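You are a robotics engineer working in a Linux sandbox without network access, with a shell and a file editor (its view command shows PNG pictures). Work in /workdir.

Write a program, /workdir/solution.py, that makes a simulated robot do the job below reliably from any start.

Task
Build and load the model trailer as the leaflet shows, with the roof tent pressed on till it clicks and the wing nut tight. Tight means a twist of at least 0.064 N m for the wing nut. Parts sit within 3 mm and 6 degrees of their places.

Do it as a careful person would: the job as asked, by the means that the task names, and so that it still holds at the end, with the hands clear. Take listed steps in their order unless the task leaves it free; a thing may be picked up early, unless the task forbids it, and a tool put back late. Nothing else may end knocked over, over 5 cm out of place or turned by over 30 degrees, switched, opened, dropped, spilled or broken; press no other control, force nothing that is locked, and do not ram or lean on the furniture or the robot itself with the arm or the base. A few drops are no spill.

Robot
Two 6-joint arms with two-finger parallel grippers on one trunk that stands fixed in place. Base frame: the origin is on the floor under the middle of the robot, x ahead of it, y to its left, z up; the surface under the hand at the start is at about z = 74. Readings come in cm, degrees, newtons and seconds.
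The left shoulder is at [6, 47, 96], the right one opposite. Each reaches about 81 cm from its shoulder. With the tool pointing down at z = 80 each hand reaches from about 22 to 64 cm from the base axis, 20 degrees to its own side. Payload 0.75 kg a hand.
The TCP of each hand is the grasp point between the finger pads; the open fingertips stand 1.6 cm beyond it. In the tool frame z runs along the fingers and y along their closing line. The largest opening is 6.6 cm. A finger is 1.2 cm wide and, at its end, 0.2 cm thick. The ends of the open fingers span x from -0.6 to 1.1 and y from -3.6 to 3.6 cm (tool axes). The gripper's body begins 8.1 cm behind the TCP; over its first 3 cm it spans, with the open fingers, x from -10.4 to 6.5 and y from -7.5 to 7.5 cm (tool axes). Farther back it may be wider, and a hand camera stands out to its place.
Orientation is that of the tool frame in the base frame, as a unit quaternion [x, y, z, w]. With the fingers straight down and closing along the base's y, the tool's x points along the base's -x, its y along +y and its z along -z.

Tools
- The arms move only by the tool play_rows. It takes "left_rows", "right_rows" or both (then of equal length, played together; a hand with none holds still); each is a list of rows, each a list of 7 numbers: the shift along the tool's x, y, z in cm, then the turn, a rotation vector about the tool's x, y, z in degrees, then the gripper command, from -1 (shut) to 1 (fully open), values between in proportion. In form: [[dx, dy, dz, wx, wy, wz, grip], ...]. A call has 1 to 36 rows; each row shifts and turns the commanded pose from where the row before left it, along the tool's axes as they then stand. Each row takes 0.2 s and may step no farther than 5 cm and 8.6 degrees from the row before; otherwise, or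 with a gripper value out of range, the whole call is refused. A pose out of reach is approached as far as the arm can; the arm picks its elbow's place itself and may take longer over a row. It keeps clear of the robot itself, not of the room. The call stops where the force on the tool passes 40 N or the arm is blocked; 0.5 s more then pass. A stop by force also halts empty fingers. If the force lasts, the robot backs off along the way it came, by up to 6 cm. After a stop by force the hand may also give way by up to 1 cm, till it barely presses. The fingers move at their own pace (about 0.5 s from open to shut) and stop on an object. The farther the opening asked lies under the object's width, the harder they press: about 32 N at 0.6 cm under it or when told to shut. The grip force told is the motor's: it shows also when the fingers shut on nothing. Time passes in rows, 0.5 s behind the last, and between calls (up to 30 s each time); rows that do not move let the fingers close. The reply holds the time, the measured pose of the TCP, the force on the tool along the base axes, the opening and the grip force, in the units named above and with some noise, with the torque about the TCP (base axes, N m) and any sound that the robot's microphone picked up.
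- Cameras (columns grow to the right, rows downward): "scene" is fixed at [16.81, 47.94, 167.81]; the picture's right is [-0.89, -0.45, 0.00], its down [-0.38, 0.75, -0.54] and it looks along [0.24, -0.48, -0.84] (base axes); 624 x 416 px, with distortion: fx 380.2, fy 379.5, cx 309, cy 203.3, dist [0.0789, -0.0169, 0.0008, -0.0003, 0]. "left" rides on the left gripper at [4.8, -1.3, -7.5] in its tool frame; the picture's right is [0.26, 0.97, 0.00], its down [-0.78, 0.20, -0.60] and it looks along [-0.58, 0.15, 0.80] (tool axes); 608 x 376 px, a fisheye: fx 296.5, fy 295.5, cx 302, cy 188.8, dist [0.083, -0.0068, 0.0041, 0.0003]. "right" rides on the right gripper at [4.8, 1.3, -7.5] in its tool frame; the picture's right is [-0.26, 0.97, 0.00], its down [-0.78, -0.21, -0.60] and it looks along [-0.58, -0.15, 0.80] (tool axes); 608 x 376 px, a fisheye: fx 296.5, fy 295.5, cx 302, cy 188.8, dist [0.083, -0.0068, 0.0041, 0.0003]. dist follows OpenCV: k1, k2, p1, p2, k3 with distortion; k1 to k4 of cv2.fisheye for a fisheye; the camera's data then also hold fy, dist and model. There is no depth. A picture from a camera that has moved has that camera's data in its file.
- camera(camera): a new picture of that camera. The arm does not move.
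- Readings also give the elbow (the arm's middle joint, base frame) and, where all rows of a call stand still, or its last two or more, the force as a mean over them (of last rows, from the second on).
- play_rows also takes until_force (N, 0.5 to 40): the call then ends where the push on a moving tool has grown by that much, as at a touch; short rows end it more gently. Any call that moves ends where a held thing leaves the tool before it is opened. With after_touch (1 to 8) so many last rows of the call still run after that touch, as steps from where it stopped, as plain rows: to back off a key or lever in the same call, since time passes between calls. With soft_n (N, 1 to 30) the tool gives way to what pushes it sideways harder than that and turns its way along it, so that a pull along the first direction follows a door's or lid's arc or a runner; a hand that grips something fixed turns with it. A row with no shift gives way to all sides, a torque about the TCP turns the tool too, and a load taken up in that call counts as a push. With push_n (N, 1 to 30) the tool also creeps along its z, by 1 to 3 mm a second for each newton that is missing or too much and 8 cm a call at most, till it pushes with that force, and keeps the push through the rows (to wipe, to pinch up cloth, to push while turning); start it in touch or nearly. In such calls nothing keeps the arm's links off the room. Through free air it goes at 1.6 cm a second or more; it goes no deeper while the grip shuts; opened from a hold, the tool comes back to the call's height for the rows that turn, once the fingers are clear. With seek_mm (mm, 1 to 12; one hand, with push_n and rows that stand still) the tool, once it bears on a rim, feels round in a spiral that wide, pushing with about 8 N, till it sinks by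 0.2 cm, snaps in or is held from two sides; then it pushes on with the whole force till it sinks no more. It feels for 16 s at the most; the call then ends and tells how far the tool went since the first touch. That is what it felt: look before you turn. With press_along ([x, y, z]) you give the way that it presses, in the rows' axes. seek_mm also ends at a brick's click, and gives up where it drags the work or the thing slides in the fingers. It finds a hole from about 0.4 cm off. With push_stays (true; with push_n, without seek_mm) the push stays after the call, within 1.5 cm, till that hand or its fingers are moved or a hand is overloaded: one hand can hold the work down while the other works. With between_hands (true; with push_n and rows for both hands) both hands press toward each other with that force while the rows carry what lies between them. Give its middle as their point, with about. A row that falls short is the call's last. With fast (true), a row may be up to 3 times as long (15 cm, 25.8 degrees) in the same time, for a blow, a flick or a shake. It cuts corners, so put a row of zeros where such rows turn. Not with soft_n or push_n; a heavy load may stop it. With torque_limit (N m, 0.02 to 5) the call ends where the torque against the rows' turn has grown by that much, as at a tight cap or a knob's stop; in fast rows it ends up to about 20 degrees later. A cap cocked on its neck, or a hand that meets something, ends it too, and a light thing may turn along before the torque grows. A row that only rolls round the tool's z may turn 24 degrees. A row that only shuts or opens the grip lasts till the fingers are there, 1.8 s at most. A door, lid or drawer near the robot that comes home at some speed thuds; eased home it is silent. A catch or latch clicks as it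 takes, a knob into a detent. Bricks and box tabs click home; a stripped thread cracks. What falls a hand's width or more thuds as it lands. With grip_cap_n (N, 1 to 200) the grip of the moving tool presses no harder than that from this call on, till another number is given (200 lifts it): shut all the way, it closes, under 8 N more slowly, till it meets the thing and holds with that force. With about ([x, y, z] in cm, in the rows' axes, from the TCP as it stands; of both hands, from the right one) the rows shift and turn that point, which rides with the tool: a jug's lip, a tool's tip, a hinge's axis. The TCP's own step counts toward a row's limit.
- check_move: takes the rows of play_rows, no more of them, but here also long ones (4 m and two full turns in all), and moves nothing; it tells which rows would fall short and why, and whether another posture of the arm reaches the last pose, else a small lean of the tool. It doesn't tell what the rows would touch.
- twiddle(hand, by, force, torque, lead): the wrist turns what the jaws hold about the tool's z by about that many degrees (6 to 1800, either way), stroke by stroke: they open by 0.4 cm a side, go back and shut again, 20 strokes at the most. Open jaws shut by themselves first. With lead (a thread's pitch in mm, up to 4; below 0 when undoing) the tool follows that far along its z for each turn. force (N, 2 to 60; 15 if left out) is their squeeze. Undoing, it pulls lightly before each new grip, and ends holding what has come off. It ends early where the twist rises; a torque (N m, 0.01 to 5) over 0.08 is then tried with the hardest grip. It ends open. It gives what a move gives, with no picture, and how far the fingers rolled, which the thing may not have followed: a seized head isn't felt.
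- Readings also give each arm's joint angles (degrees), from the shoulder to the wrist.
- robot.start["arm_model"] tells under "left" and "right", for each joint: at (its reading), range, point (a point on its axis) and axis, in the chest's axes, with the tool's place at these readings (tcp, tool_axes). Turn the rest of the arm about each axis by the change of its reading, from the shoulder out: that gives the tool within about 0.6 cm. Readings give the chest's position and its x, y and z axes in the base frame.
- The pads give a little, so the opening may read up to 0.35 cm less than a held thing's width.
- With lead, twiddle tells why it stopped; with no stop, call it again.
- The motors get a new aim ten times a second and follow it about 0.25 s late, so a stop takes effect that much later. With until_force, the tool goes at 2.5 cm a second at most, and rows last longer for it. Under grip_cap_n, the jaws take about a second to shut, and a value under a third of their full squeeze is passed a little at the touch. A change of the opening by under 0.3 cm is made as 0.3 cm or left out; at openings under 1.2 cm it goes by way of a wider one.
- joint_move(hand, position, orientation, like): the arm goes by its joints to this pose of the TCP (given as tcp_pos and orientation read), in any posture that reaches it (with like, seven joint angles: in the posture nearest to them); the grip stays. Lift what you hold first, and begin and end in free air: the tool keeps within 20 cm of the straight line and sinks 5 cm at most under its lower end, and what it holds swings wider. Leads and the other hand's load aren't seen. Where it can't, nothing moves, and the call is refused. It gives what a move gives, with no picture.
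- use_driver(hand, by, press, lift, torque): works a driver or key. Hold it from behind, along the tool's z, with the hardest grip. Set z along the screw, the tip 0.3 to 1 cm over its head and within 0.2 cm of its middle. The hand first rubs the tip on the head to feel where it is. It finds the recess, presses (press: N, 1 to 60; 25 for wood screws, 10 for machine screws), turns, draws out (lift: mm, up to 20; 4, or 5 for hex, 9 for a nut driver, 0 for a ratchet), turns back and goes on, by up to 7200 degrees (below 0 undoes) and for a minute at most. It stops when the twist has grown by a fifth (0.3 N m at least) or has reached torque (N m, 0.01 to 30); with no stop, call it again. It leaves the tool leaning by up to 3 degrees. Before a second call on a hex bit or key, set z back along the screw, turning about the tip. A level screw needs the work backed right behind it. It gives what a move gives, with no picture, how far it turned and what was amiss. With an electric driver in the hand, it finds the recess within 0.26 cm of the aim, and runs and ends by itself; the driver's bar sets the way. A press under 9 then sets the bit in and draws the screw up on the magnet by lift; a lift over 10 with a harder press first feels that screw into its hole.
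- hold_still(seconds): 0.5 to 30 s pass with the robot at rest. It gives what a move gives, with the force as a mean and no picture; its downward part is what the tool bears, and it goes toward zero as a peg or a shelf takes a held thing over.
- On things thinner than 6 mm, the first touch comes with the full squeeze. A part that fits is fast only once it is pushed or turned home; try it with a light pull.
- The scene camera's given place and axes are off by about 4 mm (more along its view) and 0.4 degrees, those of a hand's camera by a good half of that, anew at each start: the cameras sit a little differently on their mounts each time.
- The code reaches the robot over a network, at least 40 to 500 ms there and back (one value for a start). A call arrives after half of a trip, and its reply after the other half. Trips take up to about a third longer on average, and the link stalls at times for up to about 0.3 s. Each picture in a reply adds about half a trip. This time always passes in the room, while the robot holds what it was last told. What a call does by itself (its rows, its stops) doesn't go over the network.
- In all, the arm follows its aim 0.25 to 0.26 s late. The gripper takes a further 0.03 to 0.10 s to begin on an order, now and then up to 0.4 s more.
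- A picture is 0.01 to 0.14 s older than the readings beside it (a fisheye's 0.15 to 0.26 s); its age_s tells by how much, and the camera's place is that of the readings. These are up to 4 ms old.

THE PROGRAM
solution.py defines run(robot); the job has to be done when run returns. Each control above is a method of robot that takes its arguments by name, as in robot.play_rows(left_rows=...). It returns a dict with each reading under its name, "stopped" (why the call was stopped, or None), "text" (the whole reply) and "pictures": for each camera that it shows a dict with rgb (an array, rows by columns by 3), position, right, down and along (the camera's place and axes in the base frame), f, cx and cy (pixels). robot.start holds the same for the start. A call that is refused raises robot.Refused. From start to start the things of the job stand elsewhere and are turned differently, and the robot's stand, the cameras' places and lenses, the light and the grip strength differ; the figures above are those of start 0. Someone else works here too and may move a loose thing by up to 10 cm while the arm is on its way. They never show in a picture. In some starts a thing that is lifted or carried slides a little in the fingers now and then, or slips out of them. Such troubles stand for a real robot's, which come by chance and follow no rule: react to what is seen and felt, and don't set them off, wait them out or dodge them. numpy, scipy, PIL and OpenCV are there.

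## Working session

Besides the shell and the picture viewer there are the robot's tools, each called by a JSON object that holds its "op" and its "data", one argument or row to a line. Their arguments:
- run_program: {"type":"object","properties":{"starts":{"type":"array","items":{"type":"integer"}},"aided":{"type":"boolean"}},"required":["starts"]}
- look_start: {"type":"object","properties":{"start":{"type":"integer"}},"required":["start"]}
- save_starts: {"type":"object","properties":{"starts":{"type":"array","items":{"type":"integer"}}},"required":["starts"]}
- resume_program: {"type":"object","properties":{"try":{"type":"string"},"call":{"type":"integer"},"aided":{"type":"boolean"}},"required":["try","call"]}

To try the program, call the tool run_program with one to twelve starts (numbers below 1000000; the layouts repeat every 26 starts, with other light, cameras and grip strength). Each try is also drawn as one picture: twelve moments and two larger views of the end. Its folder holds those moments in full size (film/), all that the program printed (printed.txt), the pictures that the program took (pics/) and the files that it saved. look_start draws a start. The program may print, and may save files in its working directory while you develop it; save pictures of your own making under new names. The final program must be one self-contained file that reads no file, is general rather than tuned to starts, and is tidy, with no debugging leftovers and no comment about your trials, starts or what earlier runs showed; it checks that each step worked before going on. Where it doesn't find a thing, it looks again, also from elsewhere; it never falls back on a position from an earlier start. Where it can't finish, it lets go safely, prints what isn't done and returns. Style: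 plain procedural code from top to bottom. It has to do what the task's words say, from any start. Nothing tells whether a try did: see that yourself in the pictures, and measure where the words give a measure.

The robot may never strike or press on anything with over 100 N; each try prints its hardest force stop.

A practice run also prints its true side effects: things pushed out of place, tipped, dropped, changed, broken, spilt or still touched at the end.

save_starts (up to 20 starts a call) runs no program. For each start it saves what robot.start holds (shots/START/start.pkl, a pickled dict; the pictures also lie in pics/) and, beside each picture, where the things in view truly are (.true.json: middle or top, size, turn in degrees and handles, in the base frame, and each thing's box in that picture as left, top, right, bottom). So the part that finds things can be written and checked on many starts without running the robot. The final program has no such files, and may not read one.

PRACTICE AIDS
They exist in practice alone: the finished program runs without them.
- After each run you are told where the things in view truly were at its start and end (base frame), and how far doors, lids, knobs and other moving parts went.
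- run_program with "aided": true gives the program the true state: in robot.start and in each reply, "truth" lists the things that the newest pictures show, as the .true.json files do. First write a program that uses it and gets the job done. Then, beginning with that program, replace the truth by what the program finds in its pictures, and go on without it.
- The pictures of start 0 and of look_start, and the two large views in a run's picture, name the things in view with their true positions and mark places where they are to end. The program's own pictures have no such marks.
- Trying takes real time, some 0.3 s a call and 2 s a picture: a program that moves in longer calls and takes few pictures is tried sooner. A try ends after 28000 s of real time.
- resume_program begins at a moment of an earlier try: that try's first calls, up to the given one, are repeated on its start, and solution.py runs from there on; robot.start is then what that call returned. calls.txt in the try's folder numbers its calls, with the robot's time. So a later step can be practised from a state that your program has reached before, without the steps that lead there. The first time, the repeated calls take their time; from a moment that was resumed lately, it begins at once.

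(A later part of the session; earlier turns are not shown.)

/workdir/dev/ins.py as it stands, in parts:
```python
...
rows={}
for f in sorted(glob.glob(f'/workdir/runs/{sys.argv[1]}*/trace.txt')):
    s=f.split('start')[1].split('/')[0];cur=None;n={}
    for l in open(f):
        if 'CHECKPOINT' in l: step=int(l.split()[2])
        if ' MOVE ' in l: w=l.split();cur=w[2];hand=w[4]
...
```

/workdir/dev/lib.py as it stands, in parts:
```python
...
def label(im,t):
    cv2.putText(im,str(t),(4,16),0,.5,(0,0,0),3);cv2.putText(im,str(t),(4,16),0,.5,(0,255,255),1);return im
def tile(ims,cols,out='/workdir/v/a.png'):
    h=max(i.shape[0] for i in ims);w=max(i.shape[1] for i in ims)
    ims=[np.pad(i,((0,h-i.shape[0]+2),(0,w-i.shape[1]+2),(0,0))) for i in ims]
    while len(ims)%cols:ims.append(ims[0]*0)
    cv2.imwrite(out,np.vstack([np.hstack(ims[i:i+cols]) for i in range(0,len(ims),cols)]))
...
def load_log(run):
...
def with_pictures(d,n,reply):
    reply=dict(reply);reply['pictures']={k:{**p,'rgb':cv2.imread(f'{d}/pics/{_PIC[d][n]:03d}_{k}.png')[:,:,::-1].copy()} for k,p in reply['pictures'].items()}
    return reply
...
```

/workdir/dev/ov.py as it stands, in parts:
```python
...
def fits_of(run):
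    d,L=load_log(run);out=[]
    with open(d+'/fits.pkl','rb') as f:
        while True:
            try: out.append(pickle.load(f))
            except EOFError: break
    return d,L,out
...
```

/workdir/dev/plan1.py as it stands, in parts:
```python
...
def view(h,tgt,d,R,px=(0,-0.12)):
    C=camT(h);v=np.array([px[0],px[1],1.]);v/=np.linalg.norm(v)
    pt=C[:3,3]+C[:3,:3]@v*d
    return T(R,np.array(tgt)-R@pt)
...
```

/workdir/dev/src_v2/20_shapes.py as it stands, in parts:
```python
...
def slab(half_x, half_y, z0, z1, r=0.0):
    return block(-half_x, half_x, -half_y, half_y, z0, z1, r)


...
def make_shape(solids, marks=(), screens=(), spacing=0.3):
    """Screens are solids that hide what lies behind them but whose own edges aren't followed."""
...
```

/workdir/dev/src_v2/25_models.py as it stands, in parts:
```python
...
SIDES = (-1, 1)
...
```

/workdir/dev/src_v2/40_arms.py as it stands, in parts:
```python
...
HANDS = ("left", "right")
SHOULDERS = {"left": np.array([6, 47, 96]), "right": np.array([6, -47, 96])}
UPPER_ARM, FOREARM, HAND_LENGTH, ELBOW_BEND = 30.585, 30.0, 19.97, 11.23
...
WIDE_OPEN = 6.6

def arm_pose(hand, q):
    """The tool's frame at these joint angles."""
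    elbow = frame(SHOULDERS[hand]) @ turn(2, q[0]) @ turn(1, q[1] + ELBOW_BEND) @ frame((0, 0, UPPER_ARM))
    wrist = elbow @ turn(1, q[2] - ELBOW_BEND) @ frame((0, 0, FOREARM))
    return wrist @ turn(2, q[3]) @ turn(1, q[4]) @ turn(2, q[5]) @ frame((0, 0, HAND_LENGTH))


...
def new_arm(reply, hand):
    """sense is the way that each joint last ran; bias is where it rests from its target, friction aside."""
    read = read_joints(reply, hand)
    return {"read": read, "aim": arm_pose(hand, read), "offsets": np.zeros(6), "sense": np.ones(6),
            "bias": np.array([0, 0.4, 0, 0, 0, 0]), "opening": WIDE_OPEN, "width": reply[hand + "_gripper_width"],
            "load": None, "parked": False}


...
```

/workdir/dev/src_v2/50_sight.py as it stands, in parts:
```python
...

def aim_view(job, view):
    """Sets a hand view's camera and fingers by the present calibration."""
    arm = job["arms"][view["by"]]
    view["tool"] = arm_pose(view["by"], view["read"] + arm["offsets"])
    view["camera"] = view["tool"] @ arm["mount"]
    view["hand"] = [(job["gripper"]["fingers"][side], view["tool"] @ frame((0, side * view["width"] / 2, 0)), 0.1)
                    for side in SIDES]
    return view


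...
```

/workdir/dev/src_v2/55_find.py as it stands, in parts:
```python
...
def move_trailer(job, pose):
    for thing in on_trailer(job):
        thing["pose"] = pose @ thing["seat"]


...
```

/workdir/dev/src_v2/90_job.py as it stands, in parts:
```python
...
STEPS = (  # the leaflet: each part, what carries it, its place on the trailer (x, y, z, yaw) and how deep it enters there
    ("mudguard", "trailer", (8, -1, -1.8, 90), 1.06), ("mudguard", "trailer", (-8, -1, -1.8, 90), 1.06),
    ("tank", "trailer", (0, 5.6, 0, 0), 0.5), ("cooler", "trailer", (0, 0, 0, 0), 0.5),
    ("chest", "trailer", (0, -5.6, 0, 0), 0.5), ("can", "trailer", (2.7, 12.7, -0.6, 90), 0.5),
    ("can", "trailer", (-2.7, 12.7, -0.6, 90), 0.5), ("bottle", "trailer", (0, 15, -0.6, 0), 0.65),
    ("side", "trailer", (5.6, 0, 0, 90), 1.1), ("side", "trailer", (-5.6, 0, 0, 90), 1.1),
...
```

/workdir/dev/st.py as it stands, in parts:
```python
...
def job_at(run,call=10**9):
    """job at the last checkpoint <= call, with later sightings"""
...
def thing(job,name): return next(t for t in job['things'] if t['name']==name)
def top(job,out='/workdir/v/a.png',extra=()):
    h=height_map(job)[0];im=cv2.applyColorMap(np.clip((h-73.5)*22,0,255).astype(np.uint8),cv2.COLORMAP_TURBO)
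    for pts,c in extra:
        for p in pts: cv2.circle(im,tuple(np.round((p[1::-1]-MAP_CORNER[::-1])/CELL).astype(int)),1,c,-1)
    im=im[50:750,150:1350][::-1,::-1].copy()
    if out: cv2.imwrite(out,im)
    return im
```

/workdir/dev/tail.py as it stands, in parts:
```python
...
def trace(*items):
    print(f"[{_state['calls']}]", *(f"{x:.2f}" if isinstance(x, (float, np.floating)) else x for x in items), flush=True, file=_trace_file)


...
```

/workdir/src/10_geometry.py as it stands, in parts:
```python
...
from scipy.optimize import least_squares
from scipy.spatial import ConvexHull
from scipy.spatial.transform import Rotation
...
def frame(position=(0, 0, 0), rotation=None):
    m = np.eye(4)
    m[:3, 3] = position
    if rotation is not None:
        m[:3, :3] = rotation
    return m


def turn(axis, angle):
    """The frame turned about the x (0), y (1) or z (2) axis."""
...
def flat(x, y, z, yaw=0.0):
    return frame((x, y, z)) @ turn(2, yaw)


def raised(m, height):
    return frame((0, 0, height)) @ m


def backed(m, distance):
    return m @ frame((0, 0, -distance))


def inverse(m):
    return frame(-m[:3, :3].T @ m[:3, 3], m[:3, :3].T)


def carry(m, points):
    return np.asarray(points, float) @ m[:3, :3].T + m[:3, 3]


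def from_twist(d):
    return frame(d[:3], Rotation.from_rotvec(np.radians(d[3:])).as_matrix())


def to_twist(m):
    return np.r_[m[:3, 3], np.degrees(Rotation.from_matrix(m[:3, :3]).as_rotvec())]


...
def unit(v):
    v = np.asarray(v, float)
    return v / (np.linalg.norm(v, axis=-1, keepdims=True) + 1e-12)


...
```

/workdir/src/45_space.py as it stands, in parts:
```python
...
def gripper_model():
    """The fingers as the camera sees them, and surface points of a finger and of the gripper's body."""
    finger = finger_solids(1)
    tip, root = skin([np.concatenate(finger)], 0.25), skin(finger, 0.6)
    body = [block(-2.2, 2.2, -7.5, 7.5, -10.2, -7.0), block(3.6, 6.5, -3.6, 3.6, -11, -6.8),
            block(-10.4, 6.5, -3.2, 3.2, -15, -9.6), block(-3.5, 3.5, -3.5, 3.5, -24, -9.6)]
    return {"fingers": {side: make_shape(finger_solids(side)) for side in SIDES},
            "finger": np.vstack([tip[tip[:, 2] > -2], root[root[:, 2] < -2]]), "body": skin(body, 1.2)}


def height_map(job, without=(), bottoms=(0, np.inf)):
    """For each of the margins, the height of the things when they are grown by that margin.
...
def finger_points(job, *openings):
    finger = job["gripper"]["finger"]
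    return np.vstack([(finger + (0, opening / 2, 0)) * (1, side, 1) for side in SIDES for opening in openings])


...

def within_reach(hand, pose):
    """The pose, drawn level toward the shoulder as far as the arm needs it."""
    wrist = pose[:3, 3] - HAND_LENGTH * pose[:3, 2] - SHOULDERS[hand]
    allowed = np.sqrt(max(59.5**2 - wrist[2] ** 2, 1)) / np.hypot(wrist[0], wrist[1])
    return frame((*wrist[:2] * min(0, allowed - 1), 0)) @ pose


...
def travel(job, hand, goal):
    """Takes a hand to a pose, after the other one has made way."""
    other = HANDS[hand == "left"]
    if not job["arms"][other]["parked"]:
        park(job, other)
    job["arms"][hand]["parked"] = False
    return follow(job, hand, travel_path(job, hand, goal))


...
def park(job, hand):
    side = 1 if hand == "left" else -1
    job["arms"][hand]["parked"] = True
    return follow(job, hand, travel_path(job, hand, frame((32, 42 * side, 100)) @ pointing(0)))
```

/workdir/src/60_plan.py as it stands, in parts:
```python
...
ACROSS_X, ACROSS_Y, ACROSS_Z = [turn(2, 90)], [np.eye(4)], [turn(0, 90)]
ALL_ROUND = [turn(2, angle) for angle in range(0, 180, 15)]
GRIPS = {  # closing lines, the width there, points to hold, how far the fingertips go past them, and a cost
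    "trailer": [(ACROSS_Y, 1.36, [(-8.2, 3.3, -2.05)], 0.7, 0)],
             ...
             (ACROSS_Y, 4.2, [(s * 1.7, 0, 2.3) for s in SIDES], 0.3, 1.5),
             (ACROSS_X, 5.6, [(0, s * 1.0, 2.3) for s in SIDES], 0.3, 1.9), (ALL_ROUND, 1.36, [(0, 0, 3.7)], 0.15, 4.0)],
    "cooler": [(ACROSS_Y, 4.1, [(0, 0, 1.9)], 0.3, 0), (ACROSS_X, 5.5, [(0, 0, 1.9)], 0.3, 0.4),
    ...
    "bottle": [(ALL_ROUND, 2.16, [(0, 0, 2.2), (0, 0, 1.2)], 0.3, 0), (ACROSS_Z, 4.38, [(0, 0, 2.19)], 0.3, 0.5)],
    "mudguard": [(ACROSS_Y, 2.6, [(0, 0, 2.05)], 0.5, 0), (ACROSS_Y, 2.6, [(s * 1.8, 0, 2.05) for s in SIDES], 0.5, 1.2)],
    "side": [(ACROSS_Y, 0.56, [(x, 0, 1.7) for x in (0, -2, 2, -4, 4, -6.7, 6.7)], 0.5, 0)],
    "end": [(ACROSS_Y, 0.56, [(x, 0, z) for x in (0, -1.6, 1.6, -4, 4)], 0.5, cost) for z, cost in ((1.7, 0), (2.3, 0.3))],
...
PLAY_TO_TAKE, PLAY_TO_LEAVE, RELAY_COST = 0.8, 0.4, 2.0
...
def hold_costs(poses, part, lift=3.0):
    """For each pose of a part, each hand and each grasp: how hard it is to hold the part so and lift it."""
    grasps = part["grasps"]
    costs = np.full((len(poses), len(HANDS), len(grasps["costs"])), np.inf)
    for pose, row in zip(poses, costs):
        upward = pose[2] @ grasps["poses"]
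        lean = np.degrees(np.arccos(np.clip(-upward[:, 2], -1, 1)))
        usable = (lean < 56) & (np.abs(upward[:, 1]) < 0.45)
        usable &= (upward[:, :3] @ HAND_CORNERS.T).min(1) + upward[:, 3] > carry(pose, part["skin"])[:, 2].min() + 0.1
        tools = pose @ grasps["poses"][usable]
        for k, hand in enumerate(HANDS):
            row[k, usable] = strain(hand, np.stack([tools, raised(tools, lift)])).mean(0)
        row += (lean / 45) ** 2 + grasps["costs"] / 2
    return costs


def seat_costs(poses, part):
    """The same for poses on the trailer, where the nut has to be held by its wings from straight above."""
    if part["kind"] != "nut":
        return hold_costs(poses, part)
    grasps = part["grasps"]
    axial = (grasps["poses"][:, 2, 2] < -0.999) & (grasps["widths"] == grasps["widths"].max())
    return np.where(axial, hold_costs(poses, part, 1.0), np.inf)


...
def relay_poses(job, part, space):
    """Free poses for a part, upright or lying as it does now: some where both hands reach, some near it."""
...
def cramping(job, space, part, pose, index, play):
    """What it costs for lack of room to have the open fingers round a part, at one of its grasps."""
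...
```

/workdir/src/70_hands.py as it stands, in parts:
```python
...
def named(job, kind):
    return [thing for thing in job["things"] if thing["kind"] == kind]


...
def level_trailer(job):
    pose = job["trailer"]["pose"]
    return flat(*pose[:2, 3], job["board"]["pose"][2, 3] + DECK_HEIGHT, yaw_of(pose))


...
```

```bash
cd /workdir/dev; python3 ins.py 020 "[9,10,11,12,13,14]" | cut -c1-200 | grep -v MISS | head -70
```

```text
(0, 'mudguard') 27r:1 33r:1 36r:2 40r:1 43r:1 46r:1 47r:1 49r:2 52r:3
(1, 'mudguard') 27r:2 33r:2 36r:2 40r:4 47r:1 49r:1 52r:1
(2, 'tank') 27l:3 33r:1 36l:6 40r:1 47l:1 49r:1 52l:1
(3, 'cooler') 27r:1 33r:2 36l:4 40r:1 47r:1 52r:1
(4, 'chest') 27r:1 33r:1 36r:1 47r:2 52r:1
(5, 'can') 27l:1 33r:1 36l:1 47l:1 52l:1
(6, 'can') 27l:1 33l:1 36l:1 47l:1 52l:2
(7, 'bottle') 27l:1 33r:3 36l:1 47l:1 52l:1
(8, 'side') 27r:2 33r:1 36r:4 47r:2 52r:2
(9, 'side') 27r:10 33r:5 36r:3 47r:7 52r:1
    27 556 ok   ready [-0.02  0.03  1.4   0.07] entered [0.05 0.18 0.33 0.01] lowered [0.07 0.12 0.03 0.12] in [-0.09  0.01  0.04  0.16]
    33 548 ok   ready [-0.06  0.02  1.42 -0.12] entered [ 0.17 -0.09  0.52  0.32] lowered [ 0.19 -0.09  0.05  0.39] in [ 0.19  0.07 -0.08  0.47]
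    36 597 ok   ready [-0.06  0.02  1.46 -0.23] entered [ 0.03 -0.08  0.75  0.11] lowered [-0.   -0.04  0.35 -0.14] in [ 0.1   0.03  0.16 -0.12]
    47 512 ok   ready [-0.03 -0.04  1.46 -0.01] entered [-0.07 -0.06  0.67  0.09] lowered [-0.06 -0.11  0.63 -0.17] in [-0.05 -0.06  0.63  0.22]
    52 492 ok   ready [-0.07  0.02  1.33 -0.18] entered [-0.    0.08  0.46 -0.15] lowered [ 0.05  0.03  0.02 -0.12] in [ 0.07 -0.03 -0.09  0.48]
(10, 'end') 27r:6 33r:1 36r:12 47r:4 52r:4
    27 642 ok   ready [-0.01 -0.02  1.42 -0.11] entered [-0.06  0.06  0.41  0.14] lowered [-0.    0.09  0.01  0.07] in [-0.04 -0.02 -0.03  0.08]
    33 578 ok   ready [0.   0.01 1.52 0.03] entered [-0.1   0.15  0.45  0.56] lowered [-0.07  0.15  0.13  0.34] in [-0.05  0.16  0.15  1.1 ]
    47 574 ok   ready [-0.02 -0.02  1.57 -0.1 ] entered [-0.04  0.    0.39  0.16] lowered [ 0.03  0.04 -0.1  -0.14] in [-0.07  0.05 -0.04 -0.17]
    52 543 ok   ready [-0.03  0.03  1.15 -0.13] entered [-0.03  0.01  0.53 -0.21] lowered [ 0.02 -0.24  0.44 -0.12] in [-0.13 -0.26  0.44 -0.17]
(11, 'end') 27r:1 33r:1 47r:3 52r:1
    27 674 ok   ready [ 0.05  0.05  1.5  -0.04] entered [ 0.18  0.04  0.61 -0.27] lowered [ 0.2   0.04  0.31 -0.29] in [ 0.22  0.01  0.36 -0.61]
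    33 601 ok   ready [-0.04  0.03  1.29 -0.16] entered [-0.04  0.04  0.47 -0.24] lowered [-0.03  0.04 -0.02 -0.23] in [-0.06  0.04  0.27 -0.67]
    47 625 ok   ready [-0.01 -0.06  1.21 -0.19] entered [ 0.05 -0.07  0.56 -0.2 ] lowered [ 0.07 -0.05  0.51 -0.2 ] in [ 0.16 -0.03  0.44 -0.36]
    52 576 ok   ready [ 0.07  0.02  1.35 -0.05] entered [0.04 0.04 0.48 0.03] lowered [ 0.04  0.02 -0.07  0.02] in [ 0.07  0.02 -0.16  0.08]
(12, 'hoop') 27r:4 33r:3 47r:4 52r:2
    27 747 ok   ready [ 0.02 -0.07  1.38 -0.06] entered [ 0.03 -0.    0.44  0.03] lowered [ 0.12 -0.01  0.12  0.04] in [-0.08  0.01  0.07  0.07]
    33 678 ok   ready [0.03 0.03 1.47 0.07] entered [ 0.03  0.02  0.69 -0.  ] lowered [-0.04  0.    0.21 -0.26] in [ 0.22  0.05  0.14 -0.26]
    47 730 ok   ready [ 0.12 -0.02  0.96  0.08] entered [-0.23  0.11  0.19  0.16] lowered [-0.21  0.04 -0.2  -0.1 ] in [-0.17  0.1  -0.16 -0.08]
    52 616 ok   ready [-0.03 -0.02  1.59  0.22] entered [-0.03 -0.04  0.42 -0.11] lowered [-0.02 -0.06  0.15 -0.13] in [ 0.06 -0.08  0.18  0.  ]
(13, 'hoop') 27r:1 33r:4 47r:1 52r:8
    27 777 ok   ready [ 0.04  0.05  1.41 -0.03] entered [0.03 0.14 0.54 0.06] lowered [0.02 0.11 0.11 0.03]
    33 741 ok   ready [0.07 0.01 1.37 0.03] entered [-0.04 -0.12  0.49  0.24] lowered [-0.04 -0.12  0.05  0.15] in [-0.03 -0.11  0.05 -0.05]
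    47 771 ok   ready [0.06 0.06 1.39 0.13] entered [ 0.09  0.07  0.69 -0.19] lowered [ 0.46  0.11  0.42 -0.47]
    52 731 ok   ready [0.03 0.05 1.3  0.09] entered [ 0.1   0.16  0.62 -0.31] lowered [ 0.12  0.21  0.11 -0.02] in [ 0.25  0.12  0.05 -0.3 ]
(14, 'rack') 33r:6 52r:13
    33 811 ok   ready [-0.01 -0.01  1.32  0.27] entered [ 0.08 -0.12  0.36 -0.36] lowered [ 0.1   0.01  0.18 -0.27] in [ 0.03 -0.15 -0.   -0.08]
    52 889 ok   ready [-0.06  0.04  1.29  0.01] entered [-0.02  0.06  0.38 -0.07] lowered [ 0.03  0.12 -0.06 -0.01] in [ 0.05  0.02  0.13 -0.17]
(15, 'wheel') 33r:1 52r:1
(16, 'tent') 33r:1 52r:1
(17, 'nut') 33r:1 52r:1
```

```bash
cd /workdir/dev; cat > bias.py <<'E'
from ov import *
import re,glob
PEGS={'side':[(5.5,0,0),(-5.5,0,0)],'end':[(3,0,0),(-3,0,0)],'hoop':[(5.6,0,0),(-5.6,0,0)],'rack':[(3.4,9.4,0),(-3.4,-9.4,0)],'mudguard':[(4.3,0,0),(-4.3,0,0)]}
for f in sorted(glob.glob('/workdir/runs/020*/trace.txt')):
    run=f.split('/')[-2];lines=open(f).read().split('\n')
    if not _o.path.exists(f.replace('trace.txt','fits.pkl')): continue
    d,L,F=fits_of(run)
    for i,l in enumerate(lines):
        if 'CHECKPOINT' in l: step=int(l.split()[2])
        if '  in? ' in l and 'MISSED' not in lines[i+1] and 8<=step<=14:
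            c=int(l[1:l.index(']')]);fs=[x for x in F if x['call']==c];ld=[x for x in fs if x['label'].startswith('load')][0]
            kind=STEPS[step][0];v=np.array([float(x) for x in l[l.rindex('[')+1:-1].split()])
            seat=ld['pose']@inverse(from_twist(v));out=[]
            for p in PEGS[kind]:
                a=carry(ld['pose'],p);b=carry(seat,p);eye=ld['camera'][:3,3];u=unit(b-eye);e=a-b
                h=unit(u*(1,1,0));s=np.cross((0,0,1),h)
                out.append(f"dist {np.linalg.norm(b-eye):4.1f} th {np.degrees(np.arccos(-u[2])):3.0f} away {e@h:5.2f} side {e@s:5.2f} up {e[2]:5.2f}")
            print(run[-2:],c,f'{kind:5s}',f"m {ld['match']:.2f} n {ld['count']:4.0f}",' | '.join(out))
E
python3 bias.py
```

```text
Traceback (most recent call last):
  File "/workdir/dev/bias.py", line 6, in <module>
    if not _o.path.exists(f.replace('trace.txt','fits.pkl')): continue
           ^^
NameError: name '_o' is not defined
```

```bash
cd /workdir/dev; sed -i 's/^import re,glob/import re,glob,os as _o/' bias.py; python3 bias.py
```

```text
27 433 side  m 0.99 n   69 dist 13.4 th  29 away  0.08 side  0.07 up  0.23 | dist 12.7 th  22 away -0.12 side -0.08 up  0.13
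27 559 side  m 0.91 n   64 dist 12.8 th  21 away -0.08 side  0.05 up  0.02 | dist 13.7 th  29 away  0.09 side  0.02 up  0.06
27 645 end   m 0.80 n   29 dist 13.2 th  22 away -0.04 side -0.01 up -0.09 | dist 12.4 th   8 away  0.01 side  0.05 up  0.03
27 677 end   m 0.76 n   64 dist 11.1 th  12 away -0.21 side -0.06 up  0.38 | dist 13.6 th  37 away -0.21 side -0.07 up  0.34
27 750 hoop  m 0.77 n   90 dist 18.1 th  22 away -0.07 side  0.04 up  0.04 | dist 17.6 th  16 away  0.08 side  0.02 up  0.10
33 472 side  m 1.00 n   40 dist 10.8 th  11 away -0.02 side -0.04 up  0.05 | dist 14.5 th  43 away -0.02 side -0.00 up  0.09
33 551 side  m 0.75 n   21 dist 14.9 th  50 away  0.17 side  0.14 up -0.13 | dist  9.7 th  11 away  0.00 side  0.19 up -0.04
33 581 end   m 0.80 n   24 dist 16.6 th  52 away -0.08 side  0.21 up  0.18 | dist 12.5 th  35 away -0.07 side  0.09 up  0.12
33 604 end   m 0.70 n   40 dist 13.0 th  36 away -0.06 side -0.01 up  0.24 | dist 10.8 th  11 away -0.09 side  0.01 up  0.30
33 681 hoop  m 0.68 n   40 dist 14.8 th   6 away  0.07 side -0.21 up  0.22 | dist 18.3 th  37 away -0.21 side -0.11 up  0.06
33 744 hoop  m 0.72 n   47 dist 14.5 th   6 away -0.11 side  0.05 up  0.12 | dist 18.5 th  39 away  0.02 side  0.11 up -0.02
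33 814 rack  m 0.75 n  230 dist 12.7 th  42 away -0.05 side -0.15 up  0.19 | dist 17.0 th  56 away  0.14 side  0.02 up -0.19
36 543 side  m 1.00 n   28 dist 11.5 th  17 away -0.05 side  0.03 up -0.06 | dist 13.7 th  36 away  0.05 side  0.07 up -0.00
36 600 side  m 0.95 n   40 dist 12.0 th  18 away  0.10 side -0.03 up  0.09 | dist 13.8 th  34 away -0.09 side -0.06 up  0.23
47 419 side  m 1.00 n   42 dist 13.8 th  31 away  0.06 side  0.11 up  0.16 | dist 12.7 th  21 away -0.11 side -0.05 up  0.06
47 515 side  m 0.93 n   51 dist 14.0 th  25 away -0.06 side -0.02 up  0.63 | dist 13.9 th  23 away  0.03 side  0.09 up  0.62
47 577 end   m 0.77 n   28 dist 12.4 th  21 away -0.05 side  0.06 up  0.00 | dist 11.8 th  12 away  0.09 side -0.00 up -0.08
47 628 end   m 0.79 n   45 dist 10.7 th  12 away -0.15 side -0.06 up  0.47 | dist 13.1 th  37 away -0.16 side -0.02 up  0.41
47 733 hoop  m 0.76 n   51 dist 17.3 th  21 away -0.14 side  0.14 up -0.02 | dist 17.0 th  19 away  0.20 side -0.05 up -0.30
52 466 side  m 1.00 n   24 dist 10.4 th  12 away -0.08 side -0.05 up  0.03 | dist 14.0 th  44 away  0.01 side  0.07 up -0.05
52 495 side  m 0.88 n   22 dist 14.5 th  48 away  0.07 side  0.02 up  0.02 | dist  9.7 th   8 away  0.06 side  0.08 up -0.20
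52 546 end   m 0.88 n   44 dist 13.9 th  31 away -0.08 side -0.28 up  0.40 | dist 12.1 th   8 away  0.12 side -0.25 up  0.48
52 579 end   m 0.67 n   29 dist 12.7 th  38 away  0.06 side  0.04 up -0.12 | dist 10.2 th  12 away  0.04 side  0.06 up -0.20
52 619 hoop  m 0.82 n   49 dist 18.0 th  29 away  0.07 side -0.06 up  0.24 | dist 16.3 th  11 away -0.01 side  0.10 up  0.12
52 734 hoop  m 0.68 n   44 dist 18.1 th  43 away  0.23 side  0.12 up  0.28 | dist 13.3 th   8 away  0.01 side  0.30 up -0.18
52 892 rack  m 0.86 n  246 dist 19.6 th  62 away  0.05 side -0.06 up  0.12 | dist 10.5 th  31 away -0.01 side  0.04 up  0.14
```

```bash
cd /workdir/dev; cat > d3.py <<'E'
from st import *
job=job_at('020_start43',124);part=thing(job,'mudguard 2');move_trailer(job,level_trailer(job))
print([ (t['name'],t['seat'] is not None) for t in named(job,'mudguard')], to_twist(part['pose']), to_twist(job['trailer']['pose']), to_twist(job['board']['pose']))
space=height_map(job,[part['name']])
c=hold_costs([part['pose']],part)[0]
for h in (0,1):
    for k in np.argsort(c[h])[:14]:
        if np.isfinite(c[h,k]): print(HANDS[h],round(c[h,k],2),part['grasps']['poses'][k][:3,3],(part['pose']@part['grasps']['poses'][k])[:3,2],cramping(job,space,part,part['pose'],k,PLAY_TO_TAKE))
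for step in (0,1):
  g=raised(level_trailer(job)@flat(*STEPS[step][2]),.5)
  c=hold_costs([g],part)[0]
  for h in (0,1):
    for k in np.argsort(c[h])[:6]:
        if np.isfinite(c[h,k]): print(step,'goal',HANDS[h],round(c[h,k],2),part['grasps']['poses'][k][:3,3],(g@part['grasps']['poses'][k])[:3,2],cramping(job,space,part,g,k,PLAY_TO_LEAVE))
print(len(relay_poses(job,part,space)))
top(job)
E
python3 d3.py; grep -h "ELSEWHERE\|SEARCH\|REFOUND" ../runs/020*/trace.txt | cut -c1-150 | head -40; grep -c "ELSEWHERE" ../runs/019*/trace.txt ../runs/020*/trace.txt
```

```text
[('mudguard 1', True), ('mudguard 2', False)] [ 28.65  36.95  74.31  15.86 -16.53 -94.61] [46.34 -9.03 81.03  0.    0.    0.22] [45.98 -1.68 74.79  0.    0.    0.08]
left 0.76 [0.77 0.   3.  ] [ 0.36  0.32 -0.88] inf
left 0.77 [0.85 0.   2.93] [ 0.36  0.4  -0.85] inf
left 0.81 [0.93 0.   2.85] [ 0.35  0.48 -0.81] inf
left 0.82 [0.69 0.   3.07] [ 0.36  0.23 -0.9 ] inf
left 0.9 [0.99 0.   2.77] [ 0.34  0.55 -0.76] inf
left 1.02 [1.05 0.   2.68] [ 0.33  0.62 -0.71] inf
left 1.04 [0.6  0.   3.12] [ 0.36  0.15 -0.92] inf
left 1.2 [1.1  0.   2.59] [ 0.31  0.69 -0.66] inf
left 1.36 [2.57 0.   3.  ] [ 0.36  0.32 -0.88] inf
left 1.37 [2.65 0.   2.93] [ 0.36  0.4  -0.85] inf
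left 1.39 [2.49 0.   3.07] [ 0.36  0.23 -0.9 ] inf
left 1.41 [1.15 0.   2.49] [ 0.3   0.75 -0.59] inf
left 1.43 [2.73 0.   2.85] [ 0.35  0.48 -0.81] inf
left 1.52 [0.5  0.   3.17] [ 0.35  0.06 -0.93] inf
0 goal right 0.22 [-0.77  0.    3.  ] [-0.    0.34 -0.94] inf
0 goal right 0.24 [-0.69  0.    3.07] [-0.    0.26 -0.97] inf
0 goal right 0.26 [-0.02  0.    3.28] [-0.    0.34 -0.94] inf
0 goal right 0.31 [-0.85  0.    2.93] [-0.    0.42 -0.91] inf
0 goal right 0.31 [-0.13  0.    3.27] [-0.    0.42 -0.91] inf
0 goal right 0.32 [0.09 0.   3.27] [-0.    0.26 -0.97] inf
1 goal left 0.43 [0.85 0.   2.93] [ 0.   -0.42 -0.91] 1.0
1 goal left 0.45 [0.93 0.   2.85] [ 0.   -0.5  -0.87] 1.0
1 goal left 0.48 [ 0.23 -0.    3.25] [ 0.   -0.5  -0.87] 1.0
1 goal left 0.58 [ 0.13 -0.    3.27] [ 0.   -0.42 -0.91] 1.0
1 goal left 0.6 [ 0.34 -0.    3.23] [ 0.   -0.57 -0.82] 1.0
1 goal left 0.6 [0.99 0.   2.77] [ 0.   -0.57 -0.82] 1.0
1 goal right 0.0 [-0.4   0.    3.21] [ 0. -0. -1.] 1.0
1 goal right 0.0 [0.4  0.   3.21] [-0.  0. -1.] 1.0
1 goal right 0.01 [-0.5   0.    3.17] [-0.    0.09 -1.  ] 1.0
1 goal right 0.01 [-0.3   0.    3.24] [ 0.   -0.09 -1.  ] 1.0
1 goal right 0.01 [0.3  0.   3.24] [-0.    0.09 -1.  ] 1.0
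1 goal right 0.01 [0.5  0.   3.17] [ 0.   -0.09 -1.  ] 1.0
20
[70] SEARCH mudguard 1 [41.28 33.04 74.75] 0.83 [  50.14   31.37   74.81    0.62   -0.52 -106.16]
[787] SEARCH hoop 1 [ 46.35 -18.01  74.75] 0.40 False
[794] SEARCH hoop 1 [35.79 30.57 74.75] 0.40 False
[800] SEARCH hoop 1 [57.79 30.7  74.75] 0.40 False
[807] SEARCH hoop 1 [37.93  6.58 74.75] 0.44 [  30.99   12.5    75.4     5.78    0.86 -144.5 ]
[814] SEARCH hoop 1 [ 38.06 -15.42  74.75] 0.40 [54.62 15.92 75.44 93.23  5.46  8.69]
[821] SEARCH hoop 1 [ 40.2  -39.41  74.75] 0.40 False
[827] SEARCH hoop 1 [ 58.09 -21.3   74.75] 0.40 False
[834] SEARCH hoop 1 [35.79 30.57 74.75] 0.40 False
[840] SEARCH hoop 1 [57.79 30.7  74.75] 0.40 False
[847] SEARCH hoop 1 [37.93  6.58 74.75] 0.48 [  22.54   17.93   75.01    1.38    0.09 -161.57]
[854] SEARCH hoop 1 [ 38.06 -15.42  74.75] 0.40 False
[861] SEARCH hoop 1 [ 40.2  -39.41  74.75] 0.40 False
[867] SEARCH hoop 1 [ 58.09 -21.3   74.75] 0.40 False
[774] SEARCH end 2 [ 37.31 -29.48  74.8 ] 0.61 [ 41.31 -25.66  75.15  67.74 -60.12 -71.1 ]
[287] SEARCH chest 1 [38.47 -0.28 74.77] 0.81 [  40.45   -8.24   74.75    5.38   -0.39 -178.25]
[782] SEARCH hoop 1 [ 47.65 -18.62  74.86] 0.40 False
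[789] SEARCH hoop 1 [36.68 30.21 74.86] 0.42 [ 25.84  24.5   75.14 -12.52   7.88 -89.72]
[795] SEARCH hoop 1 [58.68 30.07 74.86] 0.40 False
[802] SEARCH hoop 1 [38.52  6.2  74.86] 0.40 False
[809] SEARCH hoop 1 [ 38.38 -15.8   74.86] 0.40 False
[816] SEARCH hoop 1 [ 40.22 -39.81  74.86] 0.51 [ 43.61 -12.72  76.     0.06   3.89 -88.35]
[153] SEARCH mudguard 2 [30.64 32.96 74.87] 0.85 [ 30.85  39.21  74.04  -0.61   0.28 176.23]
../runs/019_start0/trace.txt:0
../runs/019_start13/trace.txt:0
../runs/019_start15/trace.txt:0
../runs/019_start18/trace.txt:0
../runs/019_start19/trace.txt:0
../runs/019_start24/trace.txt:0
../runs/019_start3/trace.txt:0
../runs/019_start4/trace.txt:0
../runs/019_start6/trace.txt:0
../runs/019_start9/trace.txt:0
../runs/020_start27/trace.txt:0
../runs/020_start31/trace.txt:0
../runs/020_start32/trace.txt:0
../runs/020_start33/trace.txt:0
../runs/020_start36/trace.txt:0
../runs/020_start40/trace.txt:0
../runs/020_start42/trace.txt:0
../runs/020_start43/trace.txt:0
../runs/020_start46/trace.txt:0
../runs/020_start47/trace.txt:0
../runs/020_start49/trace.txt:0
../runs/020_start52/trace.txt:0
```

```bash
cd /workdir/dev; cat > d3.py <<'E'
from ov import *
job=job_at('020_start40',999);part=thing(job,'chest 1');move_trailer(job,level_trailer(job))
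part['pose']=from_twist(np.array([40.45,-8.24,74.75,5.38,-0.39,-178.25]))
print(to_twist(inverse(job['trailer']['pose'])@part['pose']))
im=top(job,None,[(carry(part['pose'],part['skin']),(255,255,255))])
d,L=load_log('020_start40')
cs=[i for i,e in enumerate(L) if e[0]=='camera'][-4:]
ims=[cv2.resize(im,(608,355))]
for c in cs[-3:]:
    p=list(with_pictures(d,c,L[c][2])['pictures'].values())[0]
    ims.append(label(np.ascontiguousarray(p['rgb'][:,:,::-1]),c))
tile(ims,2)
E
python3 d3.py
```

```text
[  -6.21    6.2    -6.26    5.4    -0.42 -178.94]
```

View /workdir/v/a.png

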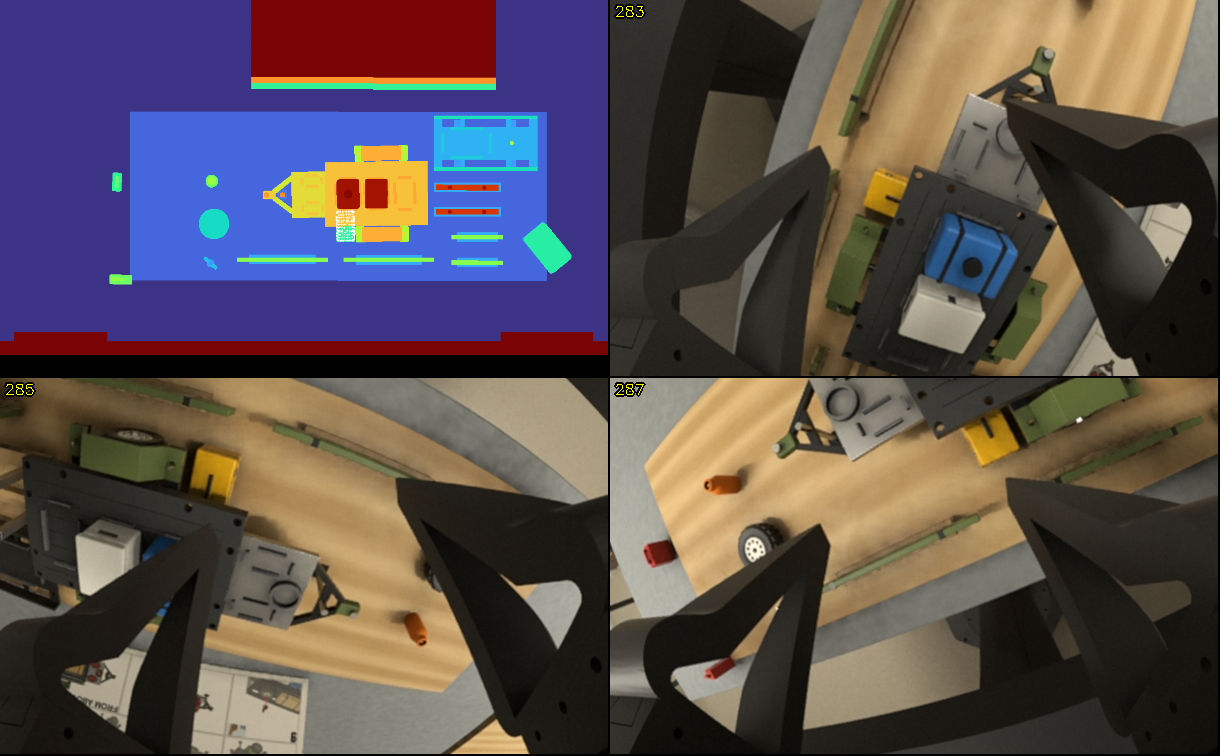

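```bash
cd /workdir; python3 - <<'E'
import re
def sub(f,a,b,n=1):
    s=open(f).read(); assert s.count(a)>=1,(f,a); open(f,'w').write(s.replace(a,b) if n==0 else s.replace(a,b,n))
# arms
sub('src/40_arms.py','''def arm_pose(hand, q):
    """The tool's frame at these joint angles."""
    elbow = frame(SHOULDERS[hand]) @ turn(2, q[0]) @ turn(1, q[1] + ELBOW_BEND) @ frame((0, 0, UPPER_ARM))
    wrist = elbow @ turn(1, q[2] - ELBOW_BEND) @ frame((0, 0, FOREARM))
''','''def other_hand(hand):
    return HANDS[hand == "left"]


def elbow_pose(hand, q):
    return frame(SHOULDERS[hand]) @ turn(2, q[0]) @ turn(1, q[1] + ELBOW_BEND) @ frame((0, 0, UPPER_ARM))


def arm_pose(hand, q):
    """The tool's frame at these joint angles."""
    wrist = elbow_pose(hand, q) @ turn(1, q[2] - ELBOW_BEND) @ frame((0, 0, FOREARM))
''')
sub('src/40_arms.py','''"load": None, "parked": False}''','''"load": None, "parked": False, "posts": []}''')
sub('src/45_space.py','''    other = HANDS[hand == "left"]
    if not job["arms"][other]["parked"]:
        park(job, other)
''','''    if not job["arms"][other_hand(hand)]["parked"]:
        park(job, other_hand(hand))
''')
sub('src/45_space.py','''    """The fingers as the camera sees them, and surface points of a finger and of the gripper's body."""''','''    """The fingers and the housing as shapes, and surface points of a finger and of the gripper's body."""''')
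sub('src/45_space.py','''for side in SIDES},
            "finger":''','''for side in SIDES}, "housing": make_shape(body, spacing=5),
            "finger":''')
sub('src/45_space.py','''def within_reach(''','''def limb_points(job, hand, joints):
    """Points on an arm from its elbow to its fingertips."""
    tool = arm_pose(hand, joints)
    forearm = np.linspace(backed(tool, HAND_LENGTH)[:3, 3], elbow_pose(hand, joints)[:3, 3], 8)
    gripper = np.vstack([job["gripper"]["body"][::3], finger_points(job, WIDE_OPEN)[::9]])
    return np.vstack([carry(tool, gripper), *(forearm[:, None] + 5 * unit(slab(1, 1, -1, 1)))])


def within_reach(''')
sub('src/10_geometry.py','from scipy.spatial import ConvexHull','from scipy.spatial import ConvexHull, KDTree')
sub('src/50_sight.py','''    view["hand"] = [(job["gripper"]["fingers"][side], view["tool"] @ frame((0, side * view["width"] / 2, 0)), 0.1)
                    for side in SIDES]
    return view
''','''    view["hand"] = finger_blockers(job, view["tool"], view["width"], 0.1)
    return view
''')
sub('src/50_sight.py','''def aim_view(''','''def finger_blockers(job, tool, width, margin):
    return [(job["gripper"]["fingers"][side], tool @ frame((0, side * width / 2, 0)), margin) for side in SIDES]


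def aim_view(''')
# planner
sub('src/60_plan.py','''    "mudguard": [(ACROSS_Y, 2.6, [(0, 0, 2.05)], 0.5, 0), (ACROSS_Y, 2.6, [(s * 1.8, 0, 2.05) for s in SIDES], 0.5, 1.2)],
''','''    "mudguard": [(ACROSS_Y, 2.6, [(0, 0, 2.05)], 0.5, 0), (ACROSS_Y, 2.6, [(s * 1.8, 0, 2.05) for s in SIDES], 0.5, 1.2),
                 (ASKEW, 2.6, [(0, 0, 2.05)], 0.7, MAKESHIFT)],
''')
sub('src/60_plan.py','(ALL_ROUND, 1.36, [(0, 0, 3.7)], 0.15, 4.0)]','(ALL_ROUND, 1.36, [(0, 0, 3.7)], 0.15, MAKESHIFT)]')
sub('src/60_plan.py','''ALL_ROUND = [turn(2, angle) for angle in range(0, 180, 15)]
''','''ALL_ROUND, ASKEW = [turn(2, angle) for angle in range(0, 180, 15)], [turn(0, s * 13) for s in SIDES]
MAKESHIFT = 4.0  # the cost of a grip that only serves to move a part to a better spot
''')
sub('src/60_plan.py','''    if part["kind"] != "nut":
        return hold_costs(poses, part)
    grasps = part["grasps"]
''','''    grasps = part["grasps"]
    if part["kind"] != "nut":
        return np.where(grasps["costs"] < MAKESHIFT, hold_costs(poses, part), np.inf)
''')
E
cd dev; python3 d2.py
```

```text
020_start32 0 ('left', np.False_, np.float64(10.92), np.float64(2.6), array([-0.4 ,  0.  ,  3.21]), np.float64(0.0), array([36.63,  4.68, 73.69])) 0.6
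020_start32 1 ('left', np.False_, np.float64(4.73), np.float64(2.6), array([-0.4 ,  0.  ,  3.21]), np.float64(0.0), array([36.63,  4.68, 73.69])) 0.4
020_start42 0 ('left', np.False_, np.float64(6.44), np.float64(2.6), array([-0.4 ,  0.  ,  3.21]), np.float64(2.0), array([31.85,  4.5 , 73.96])) 0.4
020_start42 1 ('left', np.False_, np.float64(4.32), np.float64(2.6), array([-0.4 ,  0.  ,  3.21]), np.float64(2.0), array([31.85,  4.5 , 73.96])) 0.2
020_start46 0 ('left', np.True_, np.float64(8.55), np.float64(2.6), array([0.99, 0.  , 2.77]), np.float64(30.0), array([ 41.21, -10.68,  79.66])) 1.2
020_start46 1 ('left', np.True_, np.float64(2.55), np.float64(2.6), array([0.99, 0.  , 2.77]), np.float64(30.0), array([ 41.21, -10.68,  79.66])) 0.3
020_start49 0 ('left', np.False_, np.float64(7.48), np.float64(4.1), array([ 2.48, -0.  ,  3.48]), np.float64(38.0), array([31.98, -4.04, 73.9 ])) 0.5
020_start49 1 ('left', np.False_, np.float64(7.48), np.float64(4.1), array([ 2.48, -0.  ,  3.48]), np.float64(38.0), array([31.98, -4.04, 73.9 ])) 0.5
020_start43 0 ('left', np.False_, np.float64(9.13), np.float64(2.6), array([0.56, 0.2 , 2.9 ]), np.float64(13.0), array([26.77,  4.79, 73.94])) 0.5
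020_start43 1 ('left', np.False_, np.float64(9.13), np.float64(2.6), array([0.56, 0.2 , 2.9 ]), np.float64(13.0), array([26.77,  4.79, 73.94])) 0.5
020_start40 0 None 0.4
020_start40 1 None 0.3
```

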